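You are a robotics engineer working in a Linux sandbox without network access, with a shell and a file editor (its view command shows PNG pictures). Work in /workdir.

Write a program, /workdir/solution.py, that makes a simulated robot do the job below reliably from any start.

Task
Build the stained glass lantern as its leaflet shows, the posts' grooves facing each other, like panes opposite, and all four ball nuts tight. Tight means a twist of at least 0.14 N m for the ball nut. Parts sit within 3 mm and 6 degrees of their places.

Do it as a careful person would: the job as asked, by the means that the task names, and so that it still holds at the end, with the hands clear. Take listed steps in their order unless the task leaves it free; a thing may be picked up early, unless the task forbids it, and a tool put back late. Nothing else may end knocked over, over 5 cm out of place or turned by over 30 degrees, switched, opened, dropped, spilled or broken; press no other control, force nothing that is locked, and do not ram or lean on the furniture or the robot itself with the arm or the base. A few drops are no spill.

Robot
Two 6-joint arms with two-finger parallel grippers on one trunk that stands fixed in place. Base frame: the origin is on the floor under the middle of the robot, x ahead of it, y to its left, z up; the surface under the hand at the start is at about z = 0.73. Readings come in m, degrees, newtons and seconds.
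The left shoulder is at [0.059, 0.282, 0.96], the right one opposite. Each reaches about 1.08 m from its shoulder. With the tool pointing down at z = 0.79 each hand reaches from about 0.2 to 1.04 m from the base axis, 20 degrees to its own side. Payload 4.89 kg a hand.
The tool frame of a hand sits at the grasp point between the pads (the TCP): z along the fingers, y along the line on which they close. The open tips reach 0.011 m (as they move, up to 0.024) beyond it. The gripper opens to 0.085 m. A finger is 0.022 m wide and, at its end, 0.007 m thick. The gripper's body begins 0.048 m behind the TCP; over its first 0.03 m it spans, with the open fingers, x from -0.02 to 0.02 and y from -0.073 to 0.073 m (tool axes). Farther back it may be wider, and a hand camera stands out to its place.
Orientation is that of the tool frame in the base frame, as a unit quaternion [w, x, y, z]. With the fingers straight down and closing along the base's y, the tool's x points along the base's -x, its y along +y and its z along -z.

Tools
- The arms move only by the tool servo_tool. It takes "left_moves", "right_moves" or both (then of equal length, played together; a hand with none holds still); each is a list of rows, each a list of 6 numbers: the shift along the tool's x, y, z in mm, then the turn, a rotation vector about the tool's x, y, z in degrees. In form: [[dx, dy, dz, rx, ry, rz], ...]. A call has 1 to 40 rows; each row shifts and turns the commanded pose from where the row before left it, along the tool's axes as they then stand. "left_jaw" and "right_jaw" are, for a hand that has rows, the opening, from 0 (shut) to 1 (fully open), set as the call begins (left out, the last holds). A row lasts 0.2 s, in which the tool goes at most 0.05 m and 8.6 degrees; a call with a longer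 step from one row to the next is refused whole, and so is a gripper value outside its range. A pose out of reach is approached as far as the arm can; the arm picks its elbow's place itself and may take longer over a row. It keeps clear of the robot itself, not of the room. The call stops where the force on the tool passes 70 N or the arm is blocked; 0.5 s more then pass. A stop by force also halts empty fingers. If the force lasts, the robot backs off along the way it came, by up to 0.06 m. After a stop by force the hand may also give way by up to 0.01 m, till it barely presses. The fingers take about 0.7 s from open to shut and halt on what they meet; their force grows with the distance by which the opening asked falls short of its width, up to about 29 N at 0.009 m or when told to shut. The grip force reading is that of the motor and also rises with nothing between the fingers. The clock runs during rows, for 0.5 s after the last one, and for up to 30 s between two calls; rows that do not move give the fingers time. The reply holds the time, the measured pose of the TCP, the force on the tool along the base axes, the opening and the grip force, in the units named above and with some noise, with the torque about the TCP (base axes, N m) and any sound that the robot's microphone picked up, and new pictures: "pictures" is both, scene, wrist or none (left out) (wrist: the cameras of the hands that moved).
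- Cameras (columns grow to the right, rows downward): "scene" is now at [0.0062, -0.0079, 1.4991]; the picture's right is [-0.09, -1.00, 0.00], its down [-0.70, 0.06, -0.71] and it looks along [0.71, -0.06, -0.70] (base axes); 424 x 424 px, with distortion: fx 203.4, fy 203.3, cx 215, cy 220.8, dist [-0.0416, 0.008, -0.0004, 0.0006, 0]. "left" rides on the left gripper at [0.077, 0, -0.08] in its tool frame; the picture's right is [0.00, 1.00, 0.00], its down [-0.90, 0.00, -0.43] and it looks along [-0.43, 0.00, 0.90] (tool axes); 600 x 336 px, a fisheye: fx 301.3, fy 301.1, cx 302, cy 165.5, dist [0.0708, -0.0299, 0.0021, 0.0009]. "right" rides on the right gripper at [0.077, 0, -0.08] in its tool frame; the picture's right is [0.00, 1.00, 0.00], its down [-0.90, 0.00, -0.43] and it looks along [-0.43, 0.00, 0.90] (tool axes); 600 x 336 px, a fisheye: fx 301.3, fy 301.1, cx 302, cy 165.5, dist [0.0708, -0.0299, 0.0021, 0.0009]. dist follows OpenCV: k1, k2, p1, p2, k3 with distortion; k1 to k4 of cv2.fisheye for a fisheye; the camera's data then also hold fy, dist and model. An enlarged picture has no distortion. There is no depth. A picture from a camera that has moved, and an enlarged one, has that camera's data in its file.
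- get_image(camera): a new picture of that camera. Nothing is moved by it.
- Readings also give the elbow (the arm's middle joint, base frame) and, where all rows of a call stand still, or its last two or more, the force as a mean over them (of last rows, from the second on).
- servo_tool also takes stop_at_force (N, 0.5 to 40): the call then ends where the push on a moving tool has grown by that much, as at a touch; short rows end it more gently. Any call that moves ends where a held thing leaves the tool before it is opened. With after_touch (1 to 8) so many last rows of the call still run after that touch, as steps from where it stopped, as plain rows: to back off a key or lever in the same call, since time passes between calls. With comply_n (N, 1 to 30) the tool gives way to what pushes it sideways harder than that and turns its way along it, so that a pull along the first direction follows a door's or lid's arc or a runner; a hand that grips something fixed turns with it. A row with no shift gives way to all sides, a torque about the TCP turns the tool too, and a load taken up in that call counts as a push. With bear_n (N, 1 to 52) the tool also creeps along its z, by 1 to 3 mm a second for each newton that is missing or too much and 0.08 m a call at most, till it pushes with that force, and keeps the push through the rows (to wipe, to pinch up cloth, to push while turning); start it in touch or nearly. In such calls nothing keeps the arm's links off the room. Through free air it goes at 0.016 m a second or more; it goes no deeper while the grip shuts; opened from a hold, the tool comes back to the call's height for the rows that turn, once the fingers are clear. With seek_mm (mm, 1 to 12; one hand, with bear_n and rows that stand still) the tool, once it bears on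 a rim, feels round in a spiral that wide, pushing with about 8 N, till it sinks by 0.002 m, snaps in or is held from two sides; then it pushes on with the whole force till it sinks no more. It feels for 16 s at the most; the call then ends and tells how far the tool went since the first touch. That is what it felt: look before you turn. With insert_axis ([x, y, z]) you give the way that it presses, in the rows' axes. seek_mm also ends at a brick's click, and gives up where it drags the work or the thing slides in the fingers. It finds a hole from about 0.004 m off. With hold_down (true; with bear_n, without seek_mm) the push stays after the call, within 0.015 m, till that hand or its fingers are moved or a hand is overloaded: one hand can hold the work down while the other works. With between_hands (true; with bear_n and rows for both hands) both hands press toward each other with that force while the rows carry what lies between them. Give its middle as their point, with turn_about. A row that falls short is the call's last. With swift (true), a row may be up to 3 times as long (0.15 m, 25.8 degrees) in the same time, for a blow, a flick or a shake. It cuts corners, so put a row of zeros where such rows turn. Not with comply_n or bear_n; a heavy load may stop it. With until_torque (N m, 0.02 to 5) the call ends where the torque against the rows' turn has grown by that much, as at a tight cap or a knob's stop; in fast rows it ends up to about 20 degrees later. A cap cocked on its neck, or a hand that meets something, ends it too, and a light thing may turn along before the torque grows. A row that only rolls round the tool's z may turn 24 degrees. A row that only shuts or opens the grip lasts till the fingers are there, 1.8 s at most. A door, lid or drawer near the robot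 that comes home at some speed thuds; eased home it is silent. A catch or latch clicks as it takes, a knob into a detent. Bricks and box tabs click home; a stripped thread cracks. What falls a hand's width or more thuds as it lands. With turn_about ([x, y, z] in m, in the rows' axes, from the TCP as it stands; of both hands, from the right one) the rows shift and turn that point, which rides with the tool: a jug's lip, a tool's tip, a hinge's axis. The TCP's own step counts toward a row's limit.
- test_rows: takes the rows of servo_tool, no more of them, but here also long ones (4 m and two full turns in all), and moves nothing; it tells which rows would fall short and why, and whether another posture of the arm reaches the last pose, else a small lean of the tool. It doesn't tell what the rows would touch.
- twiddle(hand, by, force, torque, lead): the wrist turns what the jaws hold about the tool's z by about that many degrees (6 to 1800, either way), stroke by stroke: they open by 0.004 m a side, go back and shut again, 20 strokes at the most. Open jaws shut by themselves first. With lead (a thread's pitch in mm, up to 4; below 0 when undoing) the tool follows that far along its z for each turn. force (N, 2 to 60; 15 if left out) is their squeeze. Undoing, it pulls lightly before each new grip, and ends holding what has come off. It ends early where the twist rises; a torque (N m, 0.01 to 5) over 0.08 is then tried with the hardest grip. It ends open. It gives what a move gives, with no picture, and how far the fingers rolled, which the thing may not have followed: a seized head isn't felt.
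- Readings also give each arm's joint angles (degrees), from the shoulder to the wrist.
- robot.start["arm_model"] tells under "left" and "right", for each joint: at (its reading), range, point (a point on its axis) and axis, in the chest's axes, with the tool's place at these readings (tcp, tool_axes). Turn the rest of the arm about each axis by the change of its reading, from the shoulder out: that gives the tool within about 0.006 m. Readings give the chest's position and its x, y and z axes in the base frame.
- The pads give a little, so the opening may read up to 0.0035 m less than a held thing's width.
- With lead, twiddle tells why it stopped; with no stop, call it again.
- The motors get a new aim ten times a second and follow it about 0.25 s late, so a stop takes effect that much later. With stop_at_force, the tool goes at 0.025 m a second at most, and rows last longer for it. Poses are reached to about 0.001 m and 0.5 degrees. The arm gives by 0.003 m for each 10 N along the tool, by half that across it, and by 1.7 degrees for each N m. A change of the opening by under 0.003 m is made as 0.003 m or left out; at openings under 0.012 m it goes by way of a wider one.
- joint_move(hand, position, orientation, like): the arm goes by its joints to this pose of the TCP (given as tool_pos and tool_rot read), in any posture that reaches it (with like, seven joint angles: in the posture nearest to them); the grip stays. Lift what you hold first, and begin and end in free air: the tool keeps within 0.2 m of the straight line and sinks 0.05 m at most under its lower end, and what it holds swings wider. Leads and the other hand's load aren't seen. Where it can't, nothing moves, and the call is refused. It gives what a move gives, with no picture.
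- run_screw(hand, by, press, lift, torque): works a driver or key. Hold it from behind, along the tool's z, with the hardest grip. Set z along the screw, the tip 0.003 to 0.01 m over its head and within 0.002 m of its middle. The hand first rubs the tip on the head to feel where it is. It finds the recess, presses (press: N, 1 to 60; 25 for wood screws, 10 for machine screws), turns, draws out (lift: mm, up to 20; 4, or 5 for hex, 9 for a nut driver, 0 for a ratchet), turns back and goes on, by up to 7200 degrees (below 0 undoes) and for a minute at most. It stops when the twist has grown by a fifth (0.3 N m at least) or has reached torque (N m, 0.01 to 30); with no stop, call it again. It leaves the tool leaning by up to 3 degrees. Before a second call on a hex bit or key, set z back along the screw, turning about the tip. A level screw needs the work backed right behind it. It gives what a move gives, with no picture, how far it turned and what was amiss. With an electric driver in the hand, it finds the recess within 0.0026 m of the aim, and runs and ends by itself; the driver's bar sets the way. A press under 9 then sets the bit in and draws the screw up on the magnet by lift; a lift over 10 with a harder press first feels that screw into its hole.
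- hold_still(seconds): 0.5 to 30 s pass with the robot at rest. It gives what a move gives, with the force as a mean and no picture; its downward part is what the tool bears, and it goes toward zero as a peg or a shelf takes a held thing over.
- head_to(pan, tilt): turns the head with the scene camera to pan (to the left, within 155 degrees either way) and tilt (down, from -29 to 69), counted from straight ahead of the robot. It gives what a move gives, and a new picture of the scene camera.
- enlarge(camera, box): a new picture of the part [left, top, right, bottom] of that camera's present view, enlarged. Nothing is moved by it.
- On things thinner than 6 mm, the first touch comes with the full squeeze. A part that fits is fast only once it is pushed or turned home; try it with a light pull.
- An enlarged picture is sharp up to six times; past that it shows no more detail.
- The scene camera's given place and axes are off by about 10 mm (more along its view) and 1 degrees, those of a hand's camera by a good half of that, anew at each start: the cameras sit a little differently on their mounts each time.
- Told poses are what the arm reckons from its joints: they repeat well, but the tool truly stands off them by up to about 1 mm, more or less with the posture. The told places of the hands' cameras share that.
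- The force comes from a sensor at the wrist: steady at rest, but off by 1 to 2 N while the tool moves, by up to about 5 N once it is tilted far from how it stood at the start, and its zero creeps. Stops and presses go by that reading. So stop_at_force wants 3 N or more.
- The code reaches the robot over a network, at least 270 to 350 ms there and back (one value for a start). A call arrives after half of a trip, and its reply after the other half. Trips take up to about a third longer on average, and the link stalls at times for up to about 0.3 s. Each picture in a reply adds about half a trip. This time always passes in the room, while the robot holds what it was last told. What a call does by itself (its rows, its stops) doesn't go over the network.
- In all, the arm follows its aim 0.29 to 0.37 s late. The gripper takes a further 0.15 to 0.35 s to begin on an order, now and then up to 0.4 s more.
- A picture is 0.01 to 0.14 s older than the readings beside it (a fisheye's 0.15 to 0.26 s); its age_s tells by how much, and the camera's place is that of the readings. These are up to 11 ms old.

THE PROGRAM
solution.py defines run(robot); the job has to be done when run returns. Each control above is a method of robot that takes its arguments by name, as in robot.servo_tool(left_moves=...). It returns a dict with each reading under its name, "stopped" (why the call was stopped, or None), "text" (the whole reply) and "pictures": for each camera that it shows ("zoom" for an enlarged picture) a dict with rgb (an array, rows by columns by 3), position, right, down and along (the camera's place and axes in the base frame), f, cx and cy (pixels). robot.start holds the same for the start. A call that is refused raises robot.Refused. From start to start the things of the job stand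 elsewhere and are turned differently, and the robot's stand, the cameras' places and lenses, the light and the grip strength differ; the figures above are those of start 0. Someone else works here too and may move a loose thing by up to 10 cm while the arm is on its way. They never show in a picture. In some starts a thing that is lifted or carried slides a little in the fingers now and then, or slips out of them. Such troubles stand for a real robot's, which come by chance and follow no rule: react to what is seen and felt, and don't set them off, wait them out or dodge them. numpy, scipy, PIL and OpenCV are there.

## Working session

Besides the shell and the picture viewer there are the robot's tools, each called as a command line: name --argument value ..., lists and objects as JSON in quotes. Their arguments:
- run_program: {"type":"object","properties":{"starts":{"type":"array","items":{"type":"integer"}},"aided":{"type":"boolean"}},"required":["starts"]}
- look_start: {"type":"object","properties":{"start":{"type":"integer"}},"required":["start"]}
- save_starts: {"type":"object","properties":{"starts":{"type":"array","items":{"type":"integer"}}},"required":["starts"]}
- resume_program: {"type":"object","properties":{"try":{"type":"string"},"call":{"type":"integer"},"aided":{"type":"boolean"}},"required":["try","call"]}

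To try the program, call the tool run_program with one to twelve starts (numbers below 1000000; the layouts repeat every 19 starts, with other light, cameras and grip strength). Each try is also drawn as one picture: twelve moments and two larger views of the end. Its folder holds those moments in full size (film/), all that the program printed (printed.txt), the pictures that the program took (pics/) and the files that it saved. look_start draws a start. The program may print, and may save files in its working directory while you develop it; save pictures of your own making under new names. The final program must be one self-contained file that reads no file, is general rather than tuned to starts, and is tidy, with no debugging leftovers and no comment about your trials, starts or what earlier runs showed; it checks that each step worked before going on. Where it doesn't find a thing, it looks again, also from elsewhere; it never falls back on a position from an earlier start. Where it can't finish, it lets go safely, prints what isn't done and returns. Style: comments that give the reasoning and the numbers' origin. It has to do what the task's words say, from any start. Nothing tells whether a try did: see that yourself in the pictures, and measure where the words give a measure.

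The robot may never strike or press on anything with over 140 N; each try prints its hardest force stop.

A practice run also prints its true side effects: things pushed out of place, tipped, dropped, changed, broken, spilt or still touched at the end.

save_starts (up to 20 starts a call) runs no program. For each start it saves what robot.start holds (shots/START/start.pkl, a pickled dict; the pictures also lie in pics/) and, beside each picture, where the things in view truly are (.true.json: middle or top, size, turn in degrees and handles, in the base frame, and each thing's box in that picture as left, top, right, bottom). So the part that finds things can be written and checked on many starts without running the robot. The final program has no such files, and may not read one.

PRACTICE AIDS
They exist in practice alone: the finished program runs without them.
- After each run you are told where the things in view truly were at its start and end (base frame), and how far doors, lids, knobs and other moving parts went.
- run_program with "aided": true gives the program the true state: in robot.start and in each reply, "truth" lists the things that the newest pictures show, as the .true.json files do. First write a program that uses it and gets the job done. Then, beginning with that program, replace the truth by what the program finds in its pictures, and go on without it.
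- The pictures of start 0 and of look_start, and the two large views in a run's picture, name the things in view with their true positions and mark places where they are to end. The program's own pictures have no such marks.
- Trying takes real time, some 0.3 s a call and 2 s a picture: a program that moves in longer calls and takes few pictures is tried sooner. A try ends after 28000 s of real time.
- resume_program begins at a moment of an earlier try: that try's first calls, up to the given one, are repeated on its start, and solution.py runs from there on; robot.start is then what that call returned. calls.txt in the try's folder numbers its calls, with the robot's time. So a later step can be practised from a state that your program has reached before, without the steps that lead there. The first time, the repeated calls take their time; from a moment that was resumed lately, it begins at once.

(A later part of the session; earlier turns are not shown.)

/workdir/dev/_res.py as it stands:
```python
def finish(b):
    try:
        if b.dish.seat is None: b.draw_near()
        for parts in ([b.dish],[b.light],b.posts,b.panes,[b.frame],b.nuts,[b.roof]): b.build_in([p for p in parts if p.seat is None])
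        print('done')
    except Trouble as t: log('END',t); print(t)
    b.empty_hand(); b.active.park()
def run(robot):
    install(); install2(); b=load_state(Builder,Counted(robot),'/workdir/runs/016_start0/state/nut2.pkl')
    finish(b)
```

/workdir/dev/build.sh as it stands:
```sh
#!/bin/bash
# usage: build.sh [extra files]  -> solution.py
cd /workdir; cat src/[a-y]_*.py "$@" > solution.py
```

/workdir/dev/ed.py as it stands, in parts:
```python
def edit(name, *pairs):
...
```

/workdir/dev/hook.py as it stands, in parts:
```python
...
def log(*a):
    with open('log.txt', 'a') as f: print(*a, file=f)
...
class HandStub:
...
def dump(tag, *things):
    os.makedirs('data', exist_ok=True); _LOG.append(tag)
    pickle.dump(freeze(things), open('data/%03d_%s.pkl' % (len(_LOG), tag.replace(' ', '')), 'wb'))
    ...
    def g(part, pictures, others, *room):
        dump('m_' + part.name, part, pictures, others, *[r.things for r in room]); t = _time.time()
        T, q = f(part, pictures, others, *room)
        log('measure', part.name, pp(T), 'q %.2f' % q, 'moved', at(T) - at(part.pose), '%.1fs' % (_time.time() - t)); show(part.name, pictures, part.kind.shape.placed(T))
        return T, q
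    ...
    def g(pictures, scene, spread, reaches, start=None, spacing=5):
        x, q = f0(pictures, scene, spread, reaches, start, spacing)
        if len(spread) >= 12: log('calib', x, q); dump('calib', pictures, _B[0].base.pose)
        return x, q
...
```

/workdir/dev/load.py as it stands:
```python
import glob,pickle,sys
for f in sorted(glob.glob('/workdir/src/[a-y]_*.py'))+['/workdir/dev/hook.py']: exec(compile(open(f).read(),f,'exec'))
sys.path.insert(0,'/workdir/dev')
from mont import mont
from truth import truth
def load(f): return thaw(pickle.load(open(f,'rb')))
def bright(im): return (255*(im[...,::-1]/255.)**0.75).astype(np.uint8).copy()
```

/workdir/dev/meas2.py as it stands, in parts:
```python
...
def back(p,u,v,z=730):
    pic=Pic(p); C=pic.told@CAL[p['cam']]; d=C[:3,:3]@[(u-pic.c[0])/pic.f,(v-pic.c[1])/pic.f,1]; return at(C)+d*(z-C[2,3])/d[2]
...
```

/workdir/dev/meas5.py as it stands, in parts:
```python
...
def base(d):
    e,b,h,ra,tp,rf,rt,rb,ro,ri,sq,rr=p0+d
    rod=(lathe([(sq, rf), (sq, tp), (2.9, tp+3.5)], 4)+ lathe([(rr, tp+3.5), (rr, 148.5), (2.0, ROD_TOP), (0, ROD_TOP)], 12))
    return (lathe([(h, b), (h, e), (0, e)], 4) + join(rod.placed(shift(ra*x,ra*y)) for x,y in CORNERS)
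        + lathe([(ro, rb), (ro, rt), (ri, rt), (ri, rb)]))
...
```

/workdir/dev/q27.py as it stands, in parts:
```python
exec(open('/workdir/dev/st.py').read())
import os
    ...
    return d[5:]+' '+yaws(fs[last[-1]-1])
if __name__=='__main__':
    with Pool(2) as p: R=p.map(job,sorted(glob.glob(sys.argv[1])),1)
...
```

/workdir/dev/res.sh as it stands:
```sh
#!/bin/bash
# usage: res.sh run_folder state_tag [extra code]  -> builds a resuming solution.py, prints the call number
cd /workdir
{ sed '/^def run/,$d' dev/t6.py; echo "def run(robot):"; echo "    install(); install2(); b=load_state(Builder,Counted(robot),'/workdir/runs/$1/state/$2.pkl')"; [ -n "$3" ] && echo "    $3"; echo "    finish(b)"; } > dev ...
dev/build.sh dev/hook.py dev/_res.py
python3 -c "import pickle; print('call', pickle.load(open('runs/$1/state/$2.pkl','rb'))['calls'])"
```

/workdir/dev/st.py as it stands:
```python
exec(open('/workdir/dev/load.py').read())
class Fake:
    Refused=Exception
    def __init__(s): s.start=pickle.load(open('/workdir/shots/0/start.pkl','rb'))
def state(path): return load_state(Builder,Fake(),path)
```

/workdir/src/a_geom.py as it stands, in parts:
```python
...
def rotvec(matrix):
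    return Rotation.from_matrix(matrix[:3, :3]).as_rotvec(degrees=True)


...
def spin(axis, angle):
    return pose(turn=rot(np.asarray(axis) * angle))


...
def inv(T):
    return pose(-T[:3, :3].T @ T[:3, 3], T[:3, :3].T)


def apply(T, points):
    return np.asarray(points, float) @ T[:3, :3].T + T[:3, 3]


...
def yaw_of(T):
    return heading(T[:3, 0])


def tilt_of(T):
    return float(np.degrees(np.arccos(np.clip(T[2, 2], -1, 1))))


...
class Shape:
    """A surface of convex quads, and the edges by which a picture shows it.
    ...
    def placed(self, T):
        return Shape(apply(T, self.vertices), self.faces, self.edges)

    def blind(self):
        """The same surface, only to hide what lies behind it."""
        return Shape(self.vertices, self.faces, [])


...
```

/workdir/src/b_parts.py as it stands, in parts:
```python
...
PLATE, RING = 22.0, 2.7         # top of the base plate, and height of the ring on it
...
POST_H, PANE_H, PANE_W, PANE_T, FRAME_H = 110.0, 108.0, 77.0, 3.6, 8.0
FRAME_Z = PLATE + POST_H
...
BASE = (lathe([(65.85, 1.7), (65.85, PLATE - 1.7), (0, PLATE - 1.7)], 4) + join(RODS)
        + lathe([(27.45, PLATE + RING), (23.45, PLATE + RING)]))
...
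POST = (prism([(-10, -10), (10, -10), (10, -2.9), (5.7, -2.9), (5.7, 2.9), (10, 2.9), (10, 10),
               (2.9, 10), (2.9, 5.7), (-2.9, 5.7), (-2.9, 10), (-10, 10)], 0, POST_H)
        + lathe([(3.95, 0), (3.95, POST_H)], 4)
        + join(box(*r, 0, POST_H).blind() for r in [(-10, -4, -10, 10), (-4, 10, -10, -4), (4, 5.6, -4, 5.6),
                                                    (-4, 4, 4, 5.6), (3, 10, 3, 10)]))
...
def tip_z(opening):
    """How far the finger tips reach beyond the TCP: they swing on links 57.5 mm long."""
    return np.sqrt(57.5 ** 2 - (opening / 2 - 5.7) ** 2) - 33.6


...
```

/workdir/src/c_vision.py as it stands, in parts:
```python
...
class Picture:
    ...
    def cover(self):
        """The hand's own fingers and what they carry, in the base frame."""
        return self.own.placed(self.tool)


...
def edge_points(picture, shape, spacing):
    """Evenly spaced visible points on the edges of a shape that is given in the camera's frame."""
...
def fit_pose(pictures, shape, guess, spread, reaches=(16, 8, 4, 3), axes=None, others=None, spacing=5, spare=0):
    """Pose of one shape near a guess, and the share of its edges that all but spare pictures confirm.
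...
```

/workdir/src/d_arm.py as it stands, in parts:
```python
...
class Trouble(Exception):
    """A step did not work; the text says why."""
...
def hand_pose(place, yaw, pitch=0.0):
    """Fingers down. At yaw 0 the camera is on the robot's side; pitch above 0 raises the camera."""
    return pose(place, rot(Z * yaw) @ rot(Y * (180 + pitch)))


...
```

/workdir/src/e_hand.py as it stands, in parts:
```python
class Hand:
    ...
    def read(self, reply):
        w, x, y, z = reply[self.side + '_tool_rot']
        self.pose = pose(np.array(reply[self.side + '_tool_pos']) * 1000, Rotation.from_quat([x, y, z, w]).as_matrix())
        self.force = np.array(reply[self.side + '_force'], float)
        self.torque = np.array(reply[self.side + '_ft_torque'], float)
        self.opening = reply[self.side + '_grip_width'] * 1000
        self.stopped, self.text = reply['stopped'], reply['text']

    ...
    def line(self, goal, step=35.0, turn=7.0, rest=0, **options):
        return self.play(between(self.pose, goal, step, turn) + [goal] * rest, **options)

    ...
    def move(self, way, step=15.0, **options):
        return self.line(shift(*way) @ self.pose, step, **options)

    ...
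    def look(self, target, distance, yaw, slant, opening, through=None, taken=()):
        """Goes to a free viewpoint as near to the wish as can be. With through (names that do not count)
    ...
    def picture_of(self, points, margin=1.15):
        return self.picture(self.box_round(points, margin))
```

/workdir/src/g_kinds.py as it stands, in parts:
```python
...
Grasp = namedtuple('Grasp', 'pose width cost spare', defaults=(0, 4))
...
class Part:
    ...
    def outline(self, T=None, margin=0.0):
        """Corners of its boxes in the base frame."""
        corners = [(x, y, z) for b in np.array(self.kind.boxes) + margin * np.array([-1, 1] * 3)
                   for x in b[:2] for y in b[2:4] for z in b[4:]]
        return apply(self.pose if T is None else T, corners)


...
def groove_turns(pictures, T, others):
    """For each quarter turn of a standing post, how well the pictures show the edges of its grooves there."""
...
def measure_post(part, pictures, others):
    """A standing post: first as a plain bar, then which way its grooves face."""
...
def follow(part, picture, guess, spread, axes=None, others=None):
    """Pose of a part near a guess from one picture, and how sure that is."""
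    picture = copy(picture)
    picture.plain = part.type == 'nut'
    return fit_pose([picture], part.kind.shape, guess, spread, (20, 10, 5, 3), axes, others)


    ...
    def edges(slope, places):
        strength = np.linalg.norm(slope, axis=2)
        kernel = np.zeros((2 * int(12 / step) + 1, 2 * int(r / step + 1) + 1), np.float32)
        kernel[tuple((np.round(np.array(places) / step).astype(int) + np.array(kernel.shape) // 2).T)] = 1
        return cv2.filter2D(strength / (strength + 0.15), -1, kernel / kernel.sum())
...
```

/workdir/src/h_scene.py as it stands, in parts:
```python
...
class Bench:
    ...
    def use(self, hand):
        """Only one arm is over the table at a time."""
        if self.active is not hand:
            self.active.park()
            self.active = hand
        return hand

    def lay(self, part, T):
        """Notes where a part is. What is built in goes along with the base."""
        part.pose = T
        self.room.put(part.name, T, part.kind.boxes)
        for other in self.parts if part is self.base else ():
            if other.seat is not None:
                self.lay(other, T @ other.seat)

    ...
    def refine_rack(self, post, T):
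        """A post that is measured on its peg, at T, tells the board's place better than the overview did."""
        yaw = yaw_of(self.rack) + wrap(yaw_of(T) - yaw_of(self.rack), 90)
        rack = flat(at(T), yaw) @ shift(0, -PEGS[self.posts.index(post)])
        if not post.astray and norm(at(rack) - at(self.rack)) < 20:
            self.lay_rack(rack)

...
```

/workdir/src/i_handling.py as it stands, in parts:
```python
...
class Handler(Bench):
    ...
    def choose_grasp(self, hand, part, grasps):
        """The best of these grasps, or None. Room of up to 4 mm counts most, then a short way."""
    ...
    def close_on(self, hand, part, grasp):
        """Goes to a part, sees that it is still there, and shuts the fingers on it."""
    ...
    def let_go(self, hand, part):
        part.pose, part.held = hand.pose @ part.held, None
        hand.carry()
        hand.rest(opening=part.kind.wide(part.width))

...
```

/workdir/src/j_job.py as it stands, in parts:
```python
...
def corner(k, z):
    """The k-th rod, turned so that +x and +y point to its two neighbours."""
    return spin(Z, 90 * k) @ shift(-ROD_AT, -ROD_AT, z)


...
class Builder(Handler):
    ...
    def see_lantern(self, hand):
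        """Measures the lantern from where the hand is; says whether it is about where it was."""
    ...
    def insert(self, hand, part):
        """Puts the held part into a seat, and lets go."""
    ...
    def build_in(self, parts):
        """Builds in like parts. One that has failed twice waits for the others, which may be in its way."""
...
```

```bash
cd /workdir; cat > dev/q28.py <<'E'
exec(open('/workdir/dev/st.py').read())
import os
from multiprocessing import Pool
def faces(pictures, T, others):
    ends = POST.vertices[POST.edges[:, :2]]
    groove = Shape(POST.vertices, POST.faces, POST.edges[((ends[..., 0] > 5) & (np.abs(ends[..., 1]) < 3)).all(1) & (ends[..., 2].max(1) > 1)])
    out=[]
    for p in pictures:
      row=[]
      for k in range(4):
        U = T @ spin(Z, 90 * k)
        n = len(edge_points(p, (groove.placed(U) + p.cover() + others.blind()).placed(inv(p.camera)), 3)[0])
        row.append((n, fit_pose([p], groove, U, (0.3, 0.3, 0.5, 0.01, 0.01, 0.5), (4, 3), others=others, spacing=3)[1]))
      out.append(row)
    return np.array(out)
def job(f):
    if '_m_' in f:
        part,P,others=load(f)[:3]; T,q=measure_post(part,P,others) if tilt_of(part.pose)<10 else (None,0)
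    else:
        part,p,guess,others=load(f); P=[p]; T,q=follow(part,p,guess,(0.7, 0.7, 1.5, 1, 1, 1.5), others=others)
    if q<0.6: return None
    return f,faces(P,T,others),groove_turns(P,T,others),guess[2,3] if '_f_' in f else 0
if __name__=='__main__':
    fs=sorted(glob.glob('runs/02[68]_*/data/*_[fm]_post*'))
    with Pool(2) as p: R=[r for r in p.map(job,fs,4) if r]
    pickle.dump(R,open('/tmp/g.pkl','wb')); print(len(R))
E
OMP_NUM_THREADS=1 OPENBLAS_NUM_THREADS=1 python dev/q28.py; cat > /tmp/a.py <<'E'
import pickle,numpy as np
np.set_printoptions(precision=2,suppress=True,linewidth=170)
R=pickle.load(open('/tmp/g.pkl','rb'))
for name,sel in (('measure',lambda r:'_m_' in r[0]),('grasp',lambda r:'_f_' in r[0] and r[3]<748),('sits',lambda r:'_f_' in r[0] and r[3]>=748)):
    S=[r for r in R if sel(r)]; print(name,len(S))
    for k in range(4):
        a=np.concatenate([r[1][:,k] for r in S]); a=a[a[:,0]>=12]
        for lo,hi in ((12,60),(60,2000)):
            b=a[(a[:,0]>=lo)&(a[:,0]<hi)]
            if len(b): print('  face',k,'n',lo,len(b),np.percentile(b[:,1],[2,10,50,90,98]))
    for pw,th in ((0.5,0.65),(0.5,0.75),(0.25,0.7),(0,0.7)):
        E=[]
        for r in S:
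            f=((r[1][...,1]-th)*r[1][...,0]**pw*(r[1][...,0]>=12)).sum(0); e=f+np.roll(f,-1); E.append((e[0]-e[1:].max(),min(e.max()-e[1],e.max()-e[3])))
        print('  ',pw,th,np.sort(np.array(E)[:,0])[:8], np.median(np.array(E)[:,0]))
    print('   old',np.sort([r[2][0]-r[2][1:].max() for r in S])[:8], np.median([r[2][0]-r[2][1:].max() for r in S]))
E
python /tmp/a.py
```

```text
238
measure 79
  face 0 n 12 68 [0.82 0.88 0.95 0.98 1.  ]
  face 0 n 60 90 [0.75 0.8  0.94 0.98 1.  ]
  face 1 n 12 74 [0.8  0.85 0.94 0.98 0.98]
  face 1 n 60 84 [0.76 0.83 0.93 0.97 1.  ]
  face 2 n 12 96 [0.   0.02 0.11 0.28 0.36]
  face 2 n 60 62 [0.02 0.04 0.25 0.69 0.76]
  face 3 n 12 89 [0.01 0.03 0.13 0.24 0.3 ]
  face 3 n 60 69 [0.01 0.02 0.26 0.73 0.77]
   0.5 0.65 [6.11 6.39 6.52 7.16 7.55 7.63 7.7  8.06] 12.66061244980892
   0.5 0.75 [5.91 6.15 6.29 6.94 7.32 7.48 7.97 7.97] 12.006928797322237
   0.25 0.7 [2.26 2.27 2.34 2.41 2.61 2.66 2.66 2.79] 4.0933803554547685
   0 0.7 [0.82 0.83 0.85 0.86 0.88 0.94 0.96 0.96] 1.3716788589954376
   old [0.07 0.1  0.1  0.11 0.14 0.14 0.15 0.15] 0.2827591001987457
grasp 80
  face 0 n 12 51 [0.88 0.91 0.95 0.98 0.99]
  face 0 n 60 28 [0.79 0.87 0.95 1.   1.  ]
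  face 1 n 12 41 [0.82 0.87 0.93 0.98 0.99]
  face 1 n 60 39 [0.77 0.86 0.95 1.   1.  ]
  face 2 n 12 42 [0.01 0.02 0.16 0.34 0.39]
  face 2 n 60 37 [0.05 0.09 0.22 0.34 0.39]
  face 3 n 12 58 [0.02 0.06 0.23 0.35 0.49]
  face 3 n 60 21 [0.01 0.02 0.17 0.37 0.43]
   0.5 0.65 [0.   2.54 3.   3.75 3.93 3.97 4.06 4.1 ] 4.936998173924063
   0.5 0.75 [0.   2.54 3.01 3.72 3.97 3.98 4.08 4.1 ] 4.945526916161843
   0.25 0.7 [0.   0.93 1.09 1.35 1.43 1.46 1.48 1.49] 1.802084493121658
   0 0.7 [0.   0.34 0.39 0.49 0.52 0.53 0.53 0.54] 0.6486125737428665
   old [0.   0.03 0.04 0.05 0.06 0.06 0.07 0.07] 0.12085860967636108
sits 79
  face 0 n 12 47 [0.   0.87 0.94 1.   1.  ]
  face 0 n 60 25 [0.74 0.76 0.95 1.   1.  ]
  face 1 n 12 43 [0.71 0.89 0.93 0.97 1.  ]
  face 1 n 60 30 [0.75 0.79 0.91 1.   1.  ]
  face 2 n 12 40 [0.18 0.2  0.29 0.95 1.  ]
  face 2 n 60 29 [0.05 0.08 0.18 0.43 0.86]
  face 3 n 12 50 [0.   0.19 0.32 0.95 1.  ]
  face 3 n 60 19 [0.02 0.03 0.16 0.36 0.46]
   0.5 0.65 [-5.91 -3.44 -0.1   0.89  1.31  1.82  1.82  1.84] 4.459273452666448
   0.5 0.75 [-4.88 -2.2  -1.34 -0.38  0.09  0.11  0.14  0.17] 3.9545295478223905
   0.25 0.7 [-1.75 -0.43 -0.43 -0.25 -0.25  0.23  0.23  0.24] 1.3040178074830098
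   0 0.7 [-0.59 -0.41 -0.23 -0.21 -0.09 -0.04 -0.04 -0.03] 0.2993003606796265
   old [-0.22 -0.17 -0.16 -0.14 -0.11 -0.11 -0.11 -0.1 ] 0.08031558990478516
```

```bash
cd /workdir; python - <<'E'
import sys; sys.path.insert(0,'dev'); from ed import edit
edit('g', ('def groove_turns(pictures, T, others):','def measure_post('), '''def groove_turns(pictures, T, others):
    """For each quarter turn of a post, how much the pictures speak for its grooves being there.
    A face counts for more the more of its groove would show; over 0.8 of a true groove's edges are confirmed."""
    ends, faces = POST.vertices[POST.edges[:, :2]], np.zeros(4)
    groove = Shape(POST.vertices, POST.faces,
                   POST.edges[((ends[..., 0] > 5) & (np.abs(ends[..., 1]) < 3)).all(1) & (ends[..., 2].max(1) > 1)])
    for k, picture in product(range(4), pictures):
        U = T @ spin(Z, 90 * k)
        shown = len(edge_points(picture, (groove.placed(U) + picture.cover() + others.blind()).placed(inv(picture.camera)), 3)[0])
        quality = fit_pose([picture], groove, U, (0.3, 0.3, 0.5, 0.01, 0.01, 0.5), (4, 3), others=others, spacing=3)[1]
        faces[k] += (quality - 0.65) * np.sqrt(shown) * (quality > 0)
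    return faces + np.roll(faces, -1)


''')
edit('h', '''        if part.type == 'post':
            self.refine_rack(part, T)''','''        if part.type == 'post':
            T = T @ spin(Z, 90 * groove_turns(pictures, T, others).argmax())
            self.refine_rack(part, T)''',
'''                            return self.use(hand)
                        break
''','''                            return self.use(hand)
                        break
                else:           # there is no closer view than those in which it was spotted
                    if part.leans:
                        return self.use(hand)
''')
edit('j', '''            if part.type == 'post':         # in a single picture, a wrong turn may lead by up to 0.15''','''            if part.type == 'post':         # the rod can feign the end of a groove, which is worth up to 2''',
"quality *= evidence.max() - evidence[0] < 0.35","quality *= evidence.max() - evidence[0] < 2",
'''    # ---- the base
''','''    def post_twists(self, hand):
        """Measures the posts from above: (how far it is turned on its rod, post) for each one that shows well."""
        hand.look(apply(self.base.pose, Z * FRAME_Z), 230, hand.yaw(), 0, 85)
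        if not self.see_lantern(hand):
            raise Trouble('the lantern is not where it was seen')
        picture, rods = hand.picture_of(self.base.outline(), 1.0), BASE.placed(self.base.pose)
        for post in self.posts:
            seat = self.base.pose @ post.seat
            T, quality = max((fit_pose([picture], POST, seat @ spin(Z, yaw), (0.5, 0.5, 0.5, 0.2, 0.2, 3), (8, 4, 3), others=rods, spacing=3)
                              for yaw in (-5, 0, 5)), key=lambda r: r[1])
            log(' twist', post.name, '%.1f q %.2f' % (yaw_of(inv(seat) @ T), quality))
            if quality > 0.6:
                self.lay(post, T)
                yield yaw_of(inv(seat) @ T), post

    def square_posts(self):
        """A post has 7 degrees of play on its rod, and a pane that goes in a little to one side turns it.
        One that is over 3.5 degrees off is pinched across two corners, outside the panes, and turned back."""
        across = 20 * np.sqrt(2)
        grasps = [Grasp(hand_pose((-3.5, -3.5, POST_H - 10 + tip_z(across)), yaw), across) for yaw in (45, -135)]
        for _ in range(6):
            twist, post = max(self.post_twists(self.active), key=lambda t: abs(t[0]), default=(0, None))
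            if abs(twist) < 3.5:
                return
            for hand in (self.active, self.active.other):
                grasp = self.choose_grasp(self.use(hand), post, grasps)
                if grasp:
                    break
            else:
                raise Trouble(f'neither hand can get at the {post.name}')
            self.close_on(hand, post, grasp)
            hand.line(post.pose @ spin(Z, -twist) @ inv(post.pose) @ hand.pose, turn=2, rest=2)
            self.let_go(hand, post)
            hand.move((0, 0, 45), 8)

    # ---- the base
''')
edit('k', '''            builder.build_in(parts)
''','''            builder.build_in(parts)
            if parts is builder.panes:
                try:
                    builder.square_posts()
                except Trouble as trouble:
                    print(f'posts: {trouble}')
''')
E
grep -n "def yaw_of" -A3 src/a_geom.py; cat dev/t6.py | head -20; dev/res.sh 028_start104 pane4 "b.square_posts(); b.active.park(); return"
```

```text
75:def yaw_of(T):
76-    return heading(T[:3, 0])
77-
78-
def finish(b):
    try:
        if b.dish.seat is None: b.make_ready()
        for parts in ([b.dish],[b.light],b.posts,b.panes,[b.frame],b.nuts,[b.roof]): b.build_in([p for p in parts if p.seat is None])
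        print('done')
    except Trouble as t: log('END',t); print(t)
    b.empty_hand(); b.active.park()
def run(robot):
    install(); install2(); b=Builder(Counted(robot)); b.survey(); save_state(b,'survey'); finish(b)
call 663
```

```bash
cd /workdir; sed -i 's/np.sqrt(shown) \* (quality > 0)/np.sqrt(shown) * (shown >= 12)/' src/g_kinds.py; dev/res.sh 028_start104 pane4 "b.square_posts(); t0 = b.post_twists; L = [(s * 6, p) for s, p in zip((1, -1, 1, -1), b.posts)]; b.post_twists = lambda h: (list(t0(h)) and [L.pop()]) if L else t0(h); b.square_posts(); b.post_twists = t0; b.square_posts(); b.active.park(); return"
```

```text
call 663
```

resume_program --try "028_start104" --call 663

```text
start 104: the program ran to its end; ended at 1752 s after 103 calls; force stops 0; side effects: none; picture: runs/029_start104/film.png
truly, at the start (base frame, m): lantern base middle [0.569, -0.041, 0.805], turned -11.0 degrees; candle dish middle [0.573, -0.445, 0.736], turned -147.0 degrees; tea light middle [0.605, -0.366, 0.744], turned -18.0 degrees; grooved corner post middle [0.527, 0.265, 0.795], turned 163.0 degrees; grooved corner post middle [0.514, 0.223, 0.795], turned 73.0 degrees; grooved corner post middle [0.502, 0.18, 0.795], turned -107.0 degrees; grooved corner post middle [0.489, 0.138, 0.795], turned 73.0 degrees; tulip pane middle [0.652, 0.229, 0.794], turned 163.0 degrees; diamond pane middle [0.614, 0.103, 0.794], turned 163.0 degrees; tulip pane middle [0.639, 0.187, 0.794], turned 163.0 degrees; diamond pane middle [0.627, 0.145, 0.794], turned 163.0 degrees; top frame middle [0.633, -0.207, 0.756], turned 90.0 degrees; lantern roof middle [0.422, -0.344, 0.764], turned 168.0 degrees; ball nut middle [0.423, -0.023, 0.74], turned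 156.0 degrees; ball nut middle [0.721, -0.126, 0.74], turned -106.0 degrees; ball nut middle [0.72, -0.322, 0.74], turned 22.0 degrees
truly, at the end (base frame, m): lantern base middle [0.569, -0.041, 0.805], turned -11.0 degrees; candle dish middle [0.569, -0.04, 0.758], turned -123.0 degrees; tea light middle [0.569, -0.041, 0.763], turned 54.0 degrees; grooved corner post middle [0.622, -0.005, 0.807], turned 167.0 degrees; grooved corner post middle [0.605, -0.094, 0.807], turned 79.0 degrees; grooved corner post middle [0.533, 0.012, 0.807], turned -100.0 degrees; grooved corner post middle [0.516, -0.077, 0.807], turned 78.0 degrees; tulip pane middle [0.524, -0.033, 0.806], turned 79.0 degrees; diamond pane middle [0.561, -0.085, 0.806], turned -11.0 degrees; tulip pane middle [0.613, -0.049, 0.806], turned 78.0 degrees; diamond pane middle [0.578, 0.003, 0.806], turned 170.0 degrees; top frame middle [0.633, -0.207, 0.756], turned 90.0 degrees; lantern roof middle [0.422, -0.344, 0.764], turned 168.0 degrees; ball nut middle [0.334, 0.005, 0.742], turned -81.0 degrees; ball nut middle [0.335, -0.064, 0.742], turned -78.0 degrees; ball nut middle [0.72, -0.322, 0.74], turned 22.0 degrees
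```

```bash
cd /workdir; grep "twist\|close_on\|short" runs/029_start104/log.txt | cut -c1-120 | paste -sd' ' | sed 's/ twist post/ p/g; s/ short/\nshort/g' | cut -c1-330
```

```text
 p 1 3.2 q 0.66  p 2 0.4 q 0.60  p 3 -7.5 q 0.57  p 4 -0.9 q 0.61  p 1 3.3 q 0.66  p 2 0.1 q 0.67  p 3 -7.5 q 0.59  p 4 -0.6 q 0.61 
short 0.1 (np.float64(28.284271247461902), 0, 4) False  close_on #678 post 4 tool [510.7 -79.8 875.7] yaw -146.54 tilt 179.64 held [-0.78  0.    0.31] F [ 0.1 -1.2  3. ] T [15  p 1 3.6 q 0.69  p 2 0.0 q 0.70  p 3 -6.5 q 0.69  p 4 6.1 q 0.65 
short -0.0 (np.float64(28.284271247461902), 0, 4) False  close_on #690 post 3 tool [530.4  16.2 874.9] yaw -62.77 tilt 179.59 held [-0.19  0.    0.09] F [-0.1 -1.   2.4] T [160  p 1 3.7 q 0.69  p 2 -0.1 q 0.71  p 3 -6.6 q 0.67  p 4 6.1 q 0.65 
short 0.6 (np.float64(28.284271247461902), 0, 4) False  close_on #706 post 2 tool [606.9 -97.1 875.8] yaw -55.69 tilt 179.68 held [0.83 0.   0.64] F [-0.9 -1.   2.6] T [180.    p 1 3.7 q 0.66  p 2 5.6 q 0.68  p 3 -7.0 q 0.69  p 4 5.9 q 0.70 
short -0.1 (np.float64(28.284271247461902), 0, 4) False  close_on #720 post 1 tool [625.3  -1.7 875.3] yaw -141.97 tilt 179.89 held [0.12 0.   0.01] F [ 0.7 -1.7  2.5] T [130.   p 1 -2.7 q 0.67  p 2 5.6 q 0.69  p 3 -7.0 q 0.67  p 4 5.9 q 0.68 
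short 0.2 (np.float64(28.284271247461902), 0, 4) False  close_on #736 post 3 tool [530.7  16.2 875.2] yaw 117.33 tilt 179.74 held [-0.24  0.    0.33] F [ 0.2 -1.   2.4] T [120  p 1 -2.5 q 0.70  p 2 5.8 q 0.68  p 3 0.1 q 0.73  p 4 6.5 q 0.66 
short 0.3 (np.float64(28.284271247461902), 0, 4) False  close_on #748 post 4 tool [511.6 -80.3 875.3] yaw 40.97 tilt 179.43 held [0.56 0.   0.36] F [-0.4 -0.5  2.6] T [170.  4  p 1 -2.9 q 0.69  p 2 5.8 q 0.69  p 3 0.5 q 0.71  p 4 -0.1 q 0.72 
short -0.2 (np.float64(28.284271247461902), 0, 4) False  close_on #759 post 2 tool [607.5 -97.  874.8] yaw 130.10 tilt 179.89 held [-0.49  0.   -0.13] F [-0.1 -1.6  2.1] T [200  p 1 -2.4 q 0.70  p 2 -0.4 q 0.72  p 3 0.5 q 0.69  p 4 -0.0 q 0.70
```

```bash
cd /workdir; cat > dev/q29.py <<'E'
exec(open('/workdir/dev/st.py').read())
TOP=Shape(POST.vertices,POST.faces,POST.edges[(POST.vertices[POST.edges[:,:2],2]>1).all(1)])
for f in sorted(glob.glob('runs/029_start104/data/*_lantern*')):
    P,shape,guess=load(f); B,q=fit_pose(P,shape,guess,(2,2,1,.15,.15,1),(24,12,6,3)); out=[]
    for k in range(4):
        S=B@corner(k,PLATE)
        R=[fit_pose(P,TOP,S@spin(Z,y),(.5,.5,.5,.2,.2,3),(8,4,3),others=BASE.placed(B),spacing=3) for y in (-5,0,5)]
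        T,qq=max(R,key=lambda r:r[1])
        out.append('%5.1f(%.2f,%.2f)'%(rotvec(inv(S)@T)[2],qq,min(r[1] for r in R)))
    print('%.2f'%q,*out)
E
OMP_NUM_THREADS=2 python dev/q29.py
```

```text
0.72   0.0(0.95,0.94)   4.2(0.95,0.92)  -6.5(0.96,0.94)   0.6(0.94,0.93)
0.70  -0.1(0.97,0.97)   3.9(0.93,0.89)  -6.8(0.92,0.90)   0.4(0.94,0.93)
0.73  -0.2(0.95,0.95)   3.9(0.94,0.94)  -6.0(0.91,0.91)   6.4(0.88,0.86)
0.73  -0.1(0.96,0.96)   3.9(0.96,0.95)  -6.7(0.95,0.92)   6.3(0.91,0.89)
0.70   5.5(0.97,0.95)   3.3(0.92,0.91)  -6.7(0.95,0.93)   6.3(0.96,0.95)
0.69   5.2(0.96,0.95)  -2.4(0.95,0.94)  -6.3(0.90,0.88)   5.9(0.93,0.92)
0.75   5.0(0.94,0.94)  -2.3(0.94,0.92)   0.2(0.89,0.87)   5.7(0.91,0.90)
0.78   5.7(0.92,0.92)  -2.5(0.93,0.92)  -0.3(0.92,0.90)  -0.0(0.94,0.92)
0.84  -0.4(0.98,0.97)  -1.7(0.95,0.95)  -0.0(0.89,0.88)  -0.1(0.89,0.88)
```

```bash
cd /workdir; python - <<'E'
import sys; sys.path.insert(0,'dev'); from ed import edit
edit('b', "FRAME = (lathe", "POST_TOP = Shape(POST.vertices, POST.faces, POST.edges[(POST.vertices[POST.edges[:, :2], 2] > 1).all(1)])\nFRAME = (lathe")
edit('j', ('''            T, quality = max((fit_pose([picture], POST, seat''','''            log(' twist\''''), '''            T, quality = fit_pose([picture], POST_TOP, seat, (0.5, 0.5, 0.5, 0.2, 0.2, 3), (8, 6, 4, 3), others=rods, spacing=3)
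''')
E
tail -5 dev/t7.py; dev/build.sh dev/hook.py dev/t7.py; python -c "import ast;ast.parse(open('solution.py').read())"
```

```text
            if kind == 'roof':
                b.fetch(b.right, part); raise Trouble('experiment over')
        if parts[0].type == {'dish': 'light', 'light': 'post'}.get(kind): raise Trouble('experiment over')
    return f
EXPERIMENTS = {}
```

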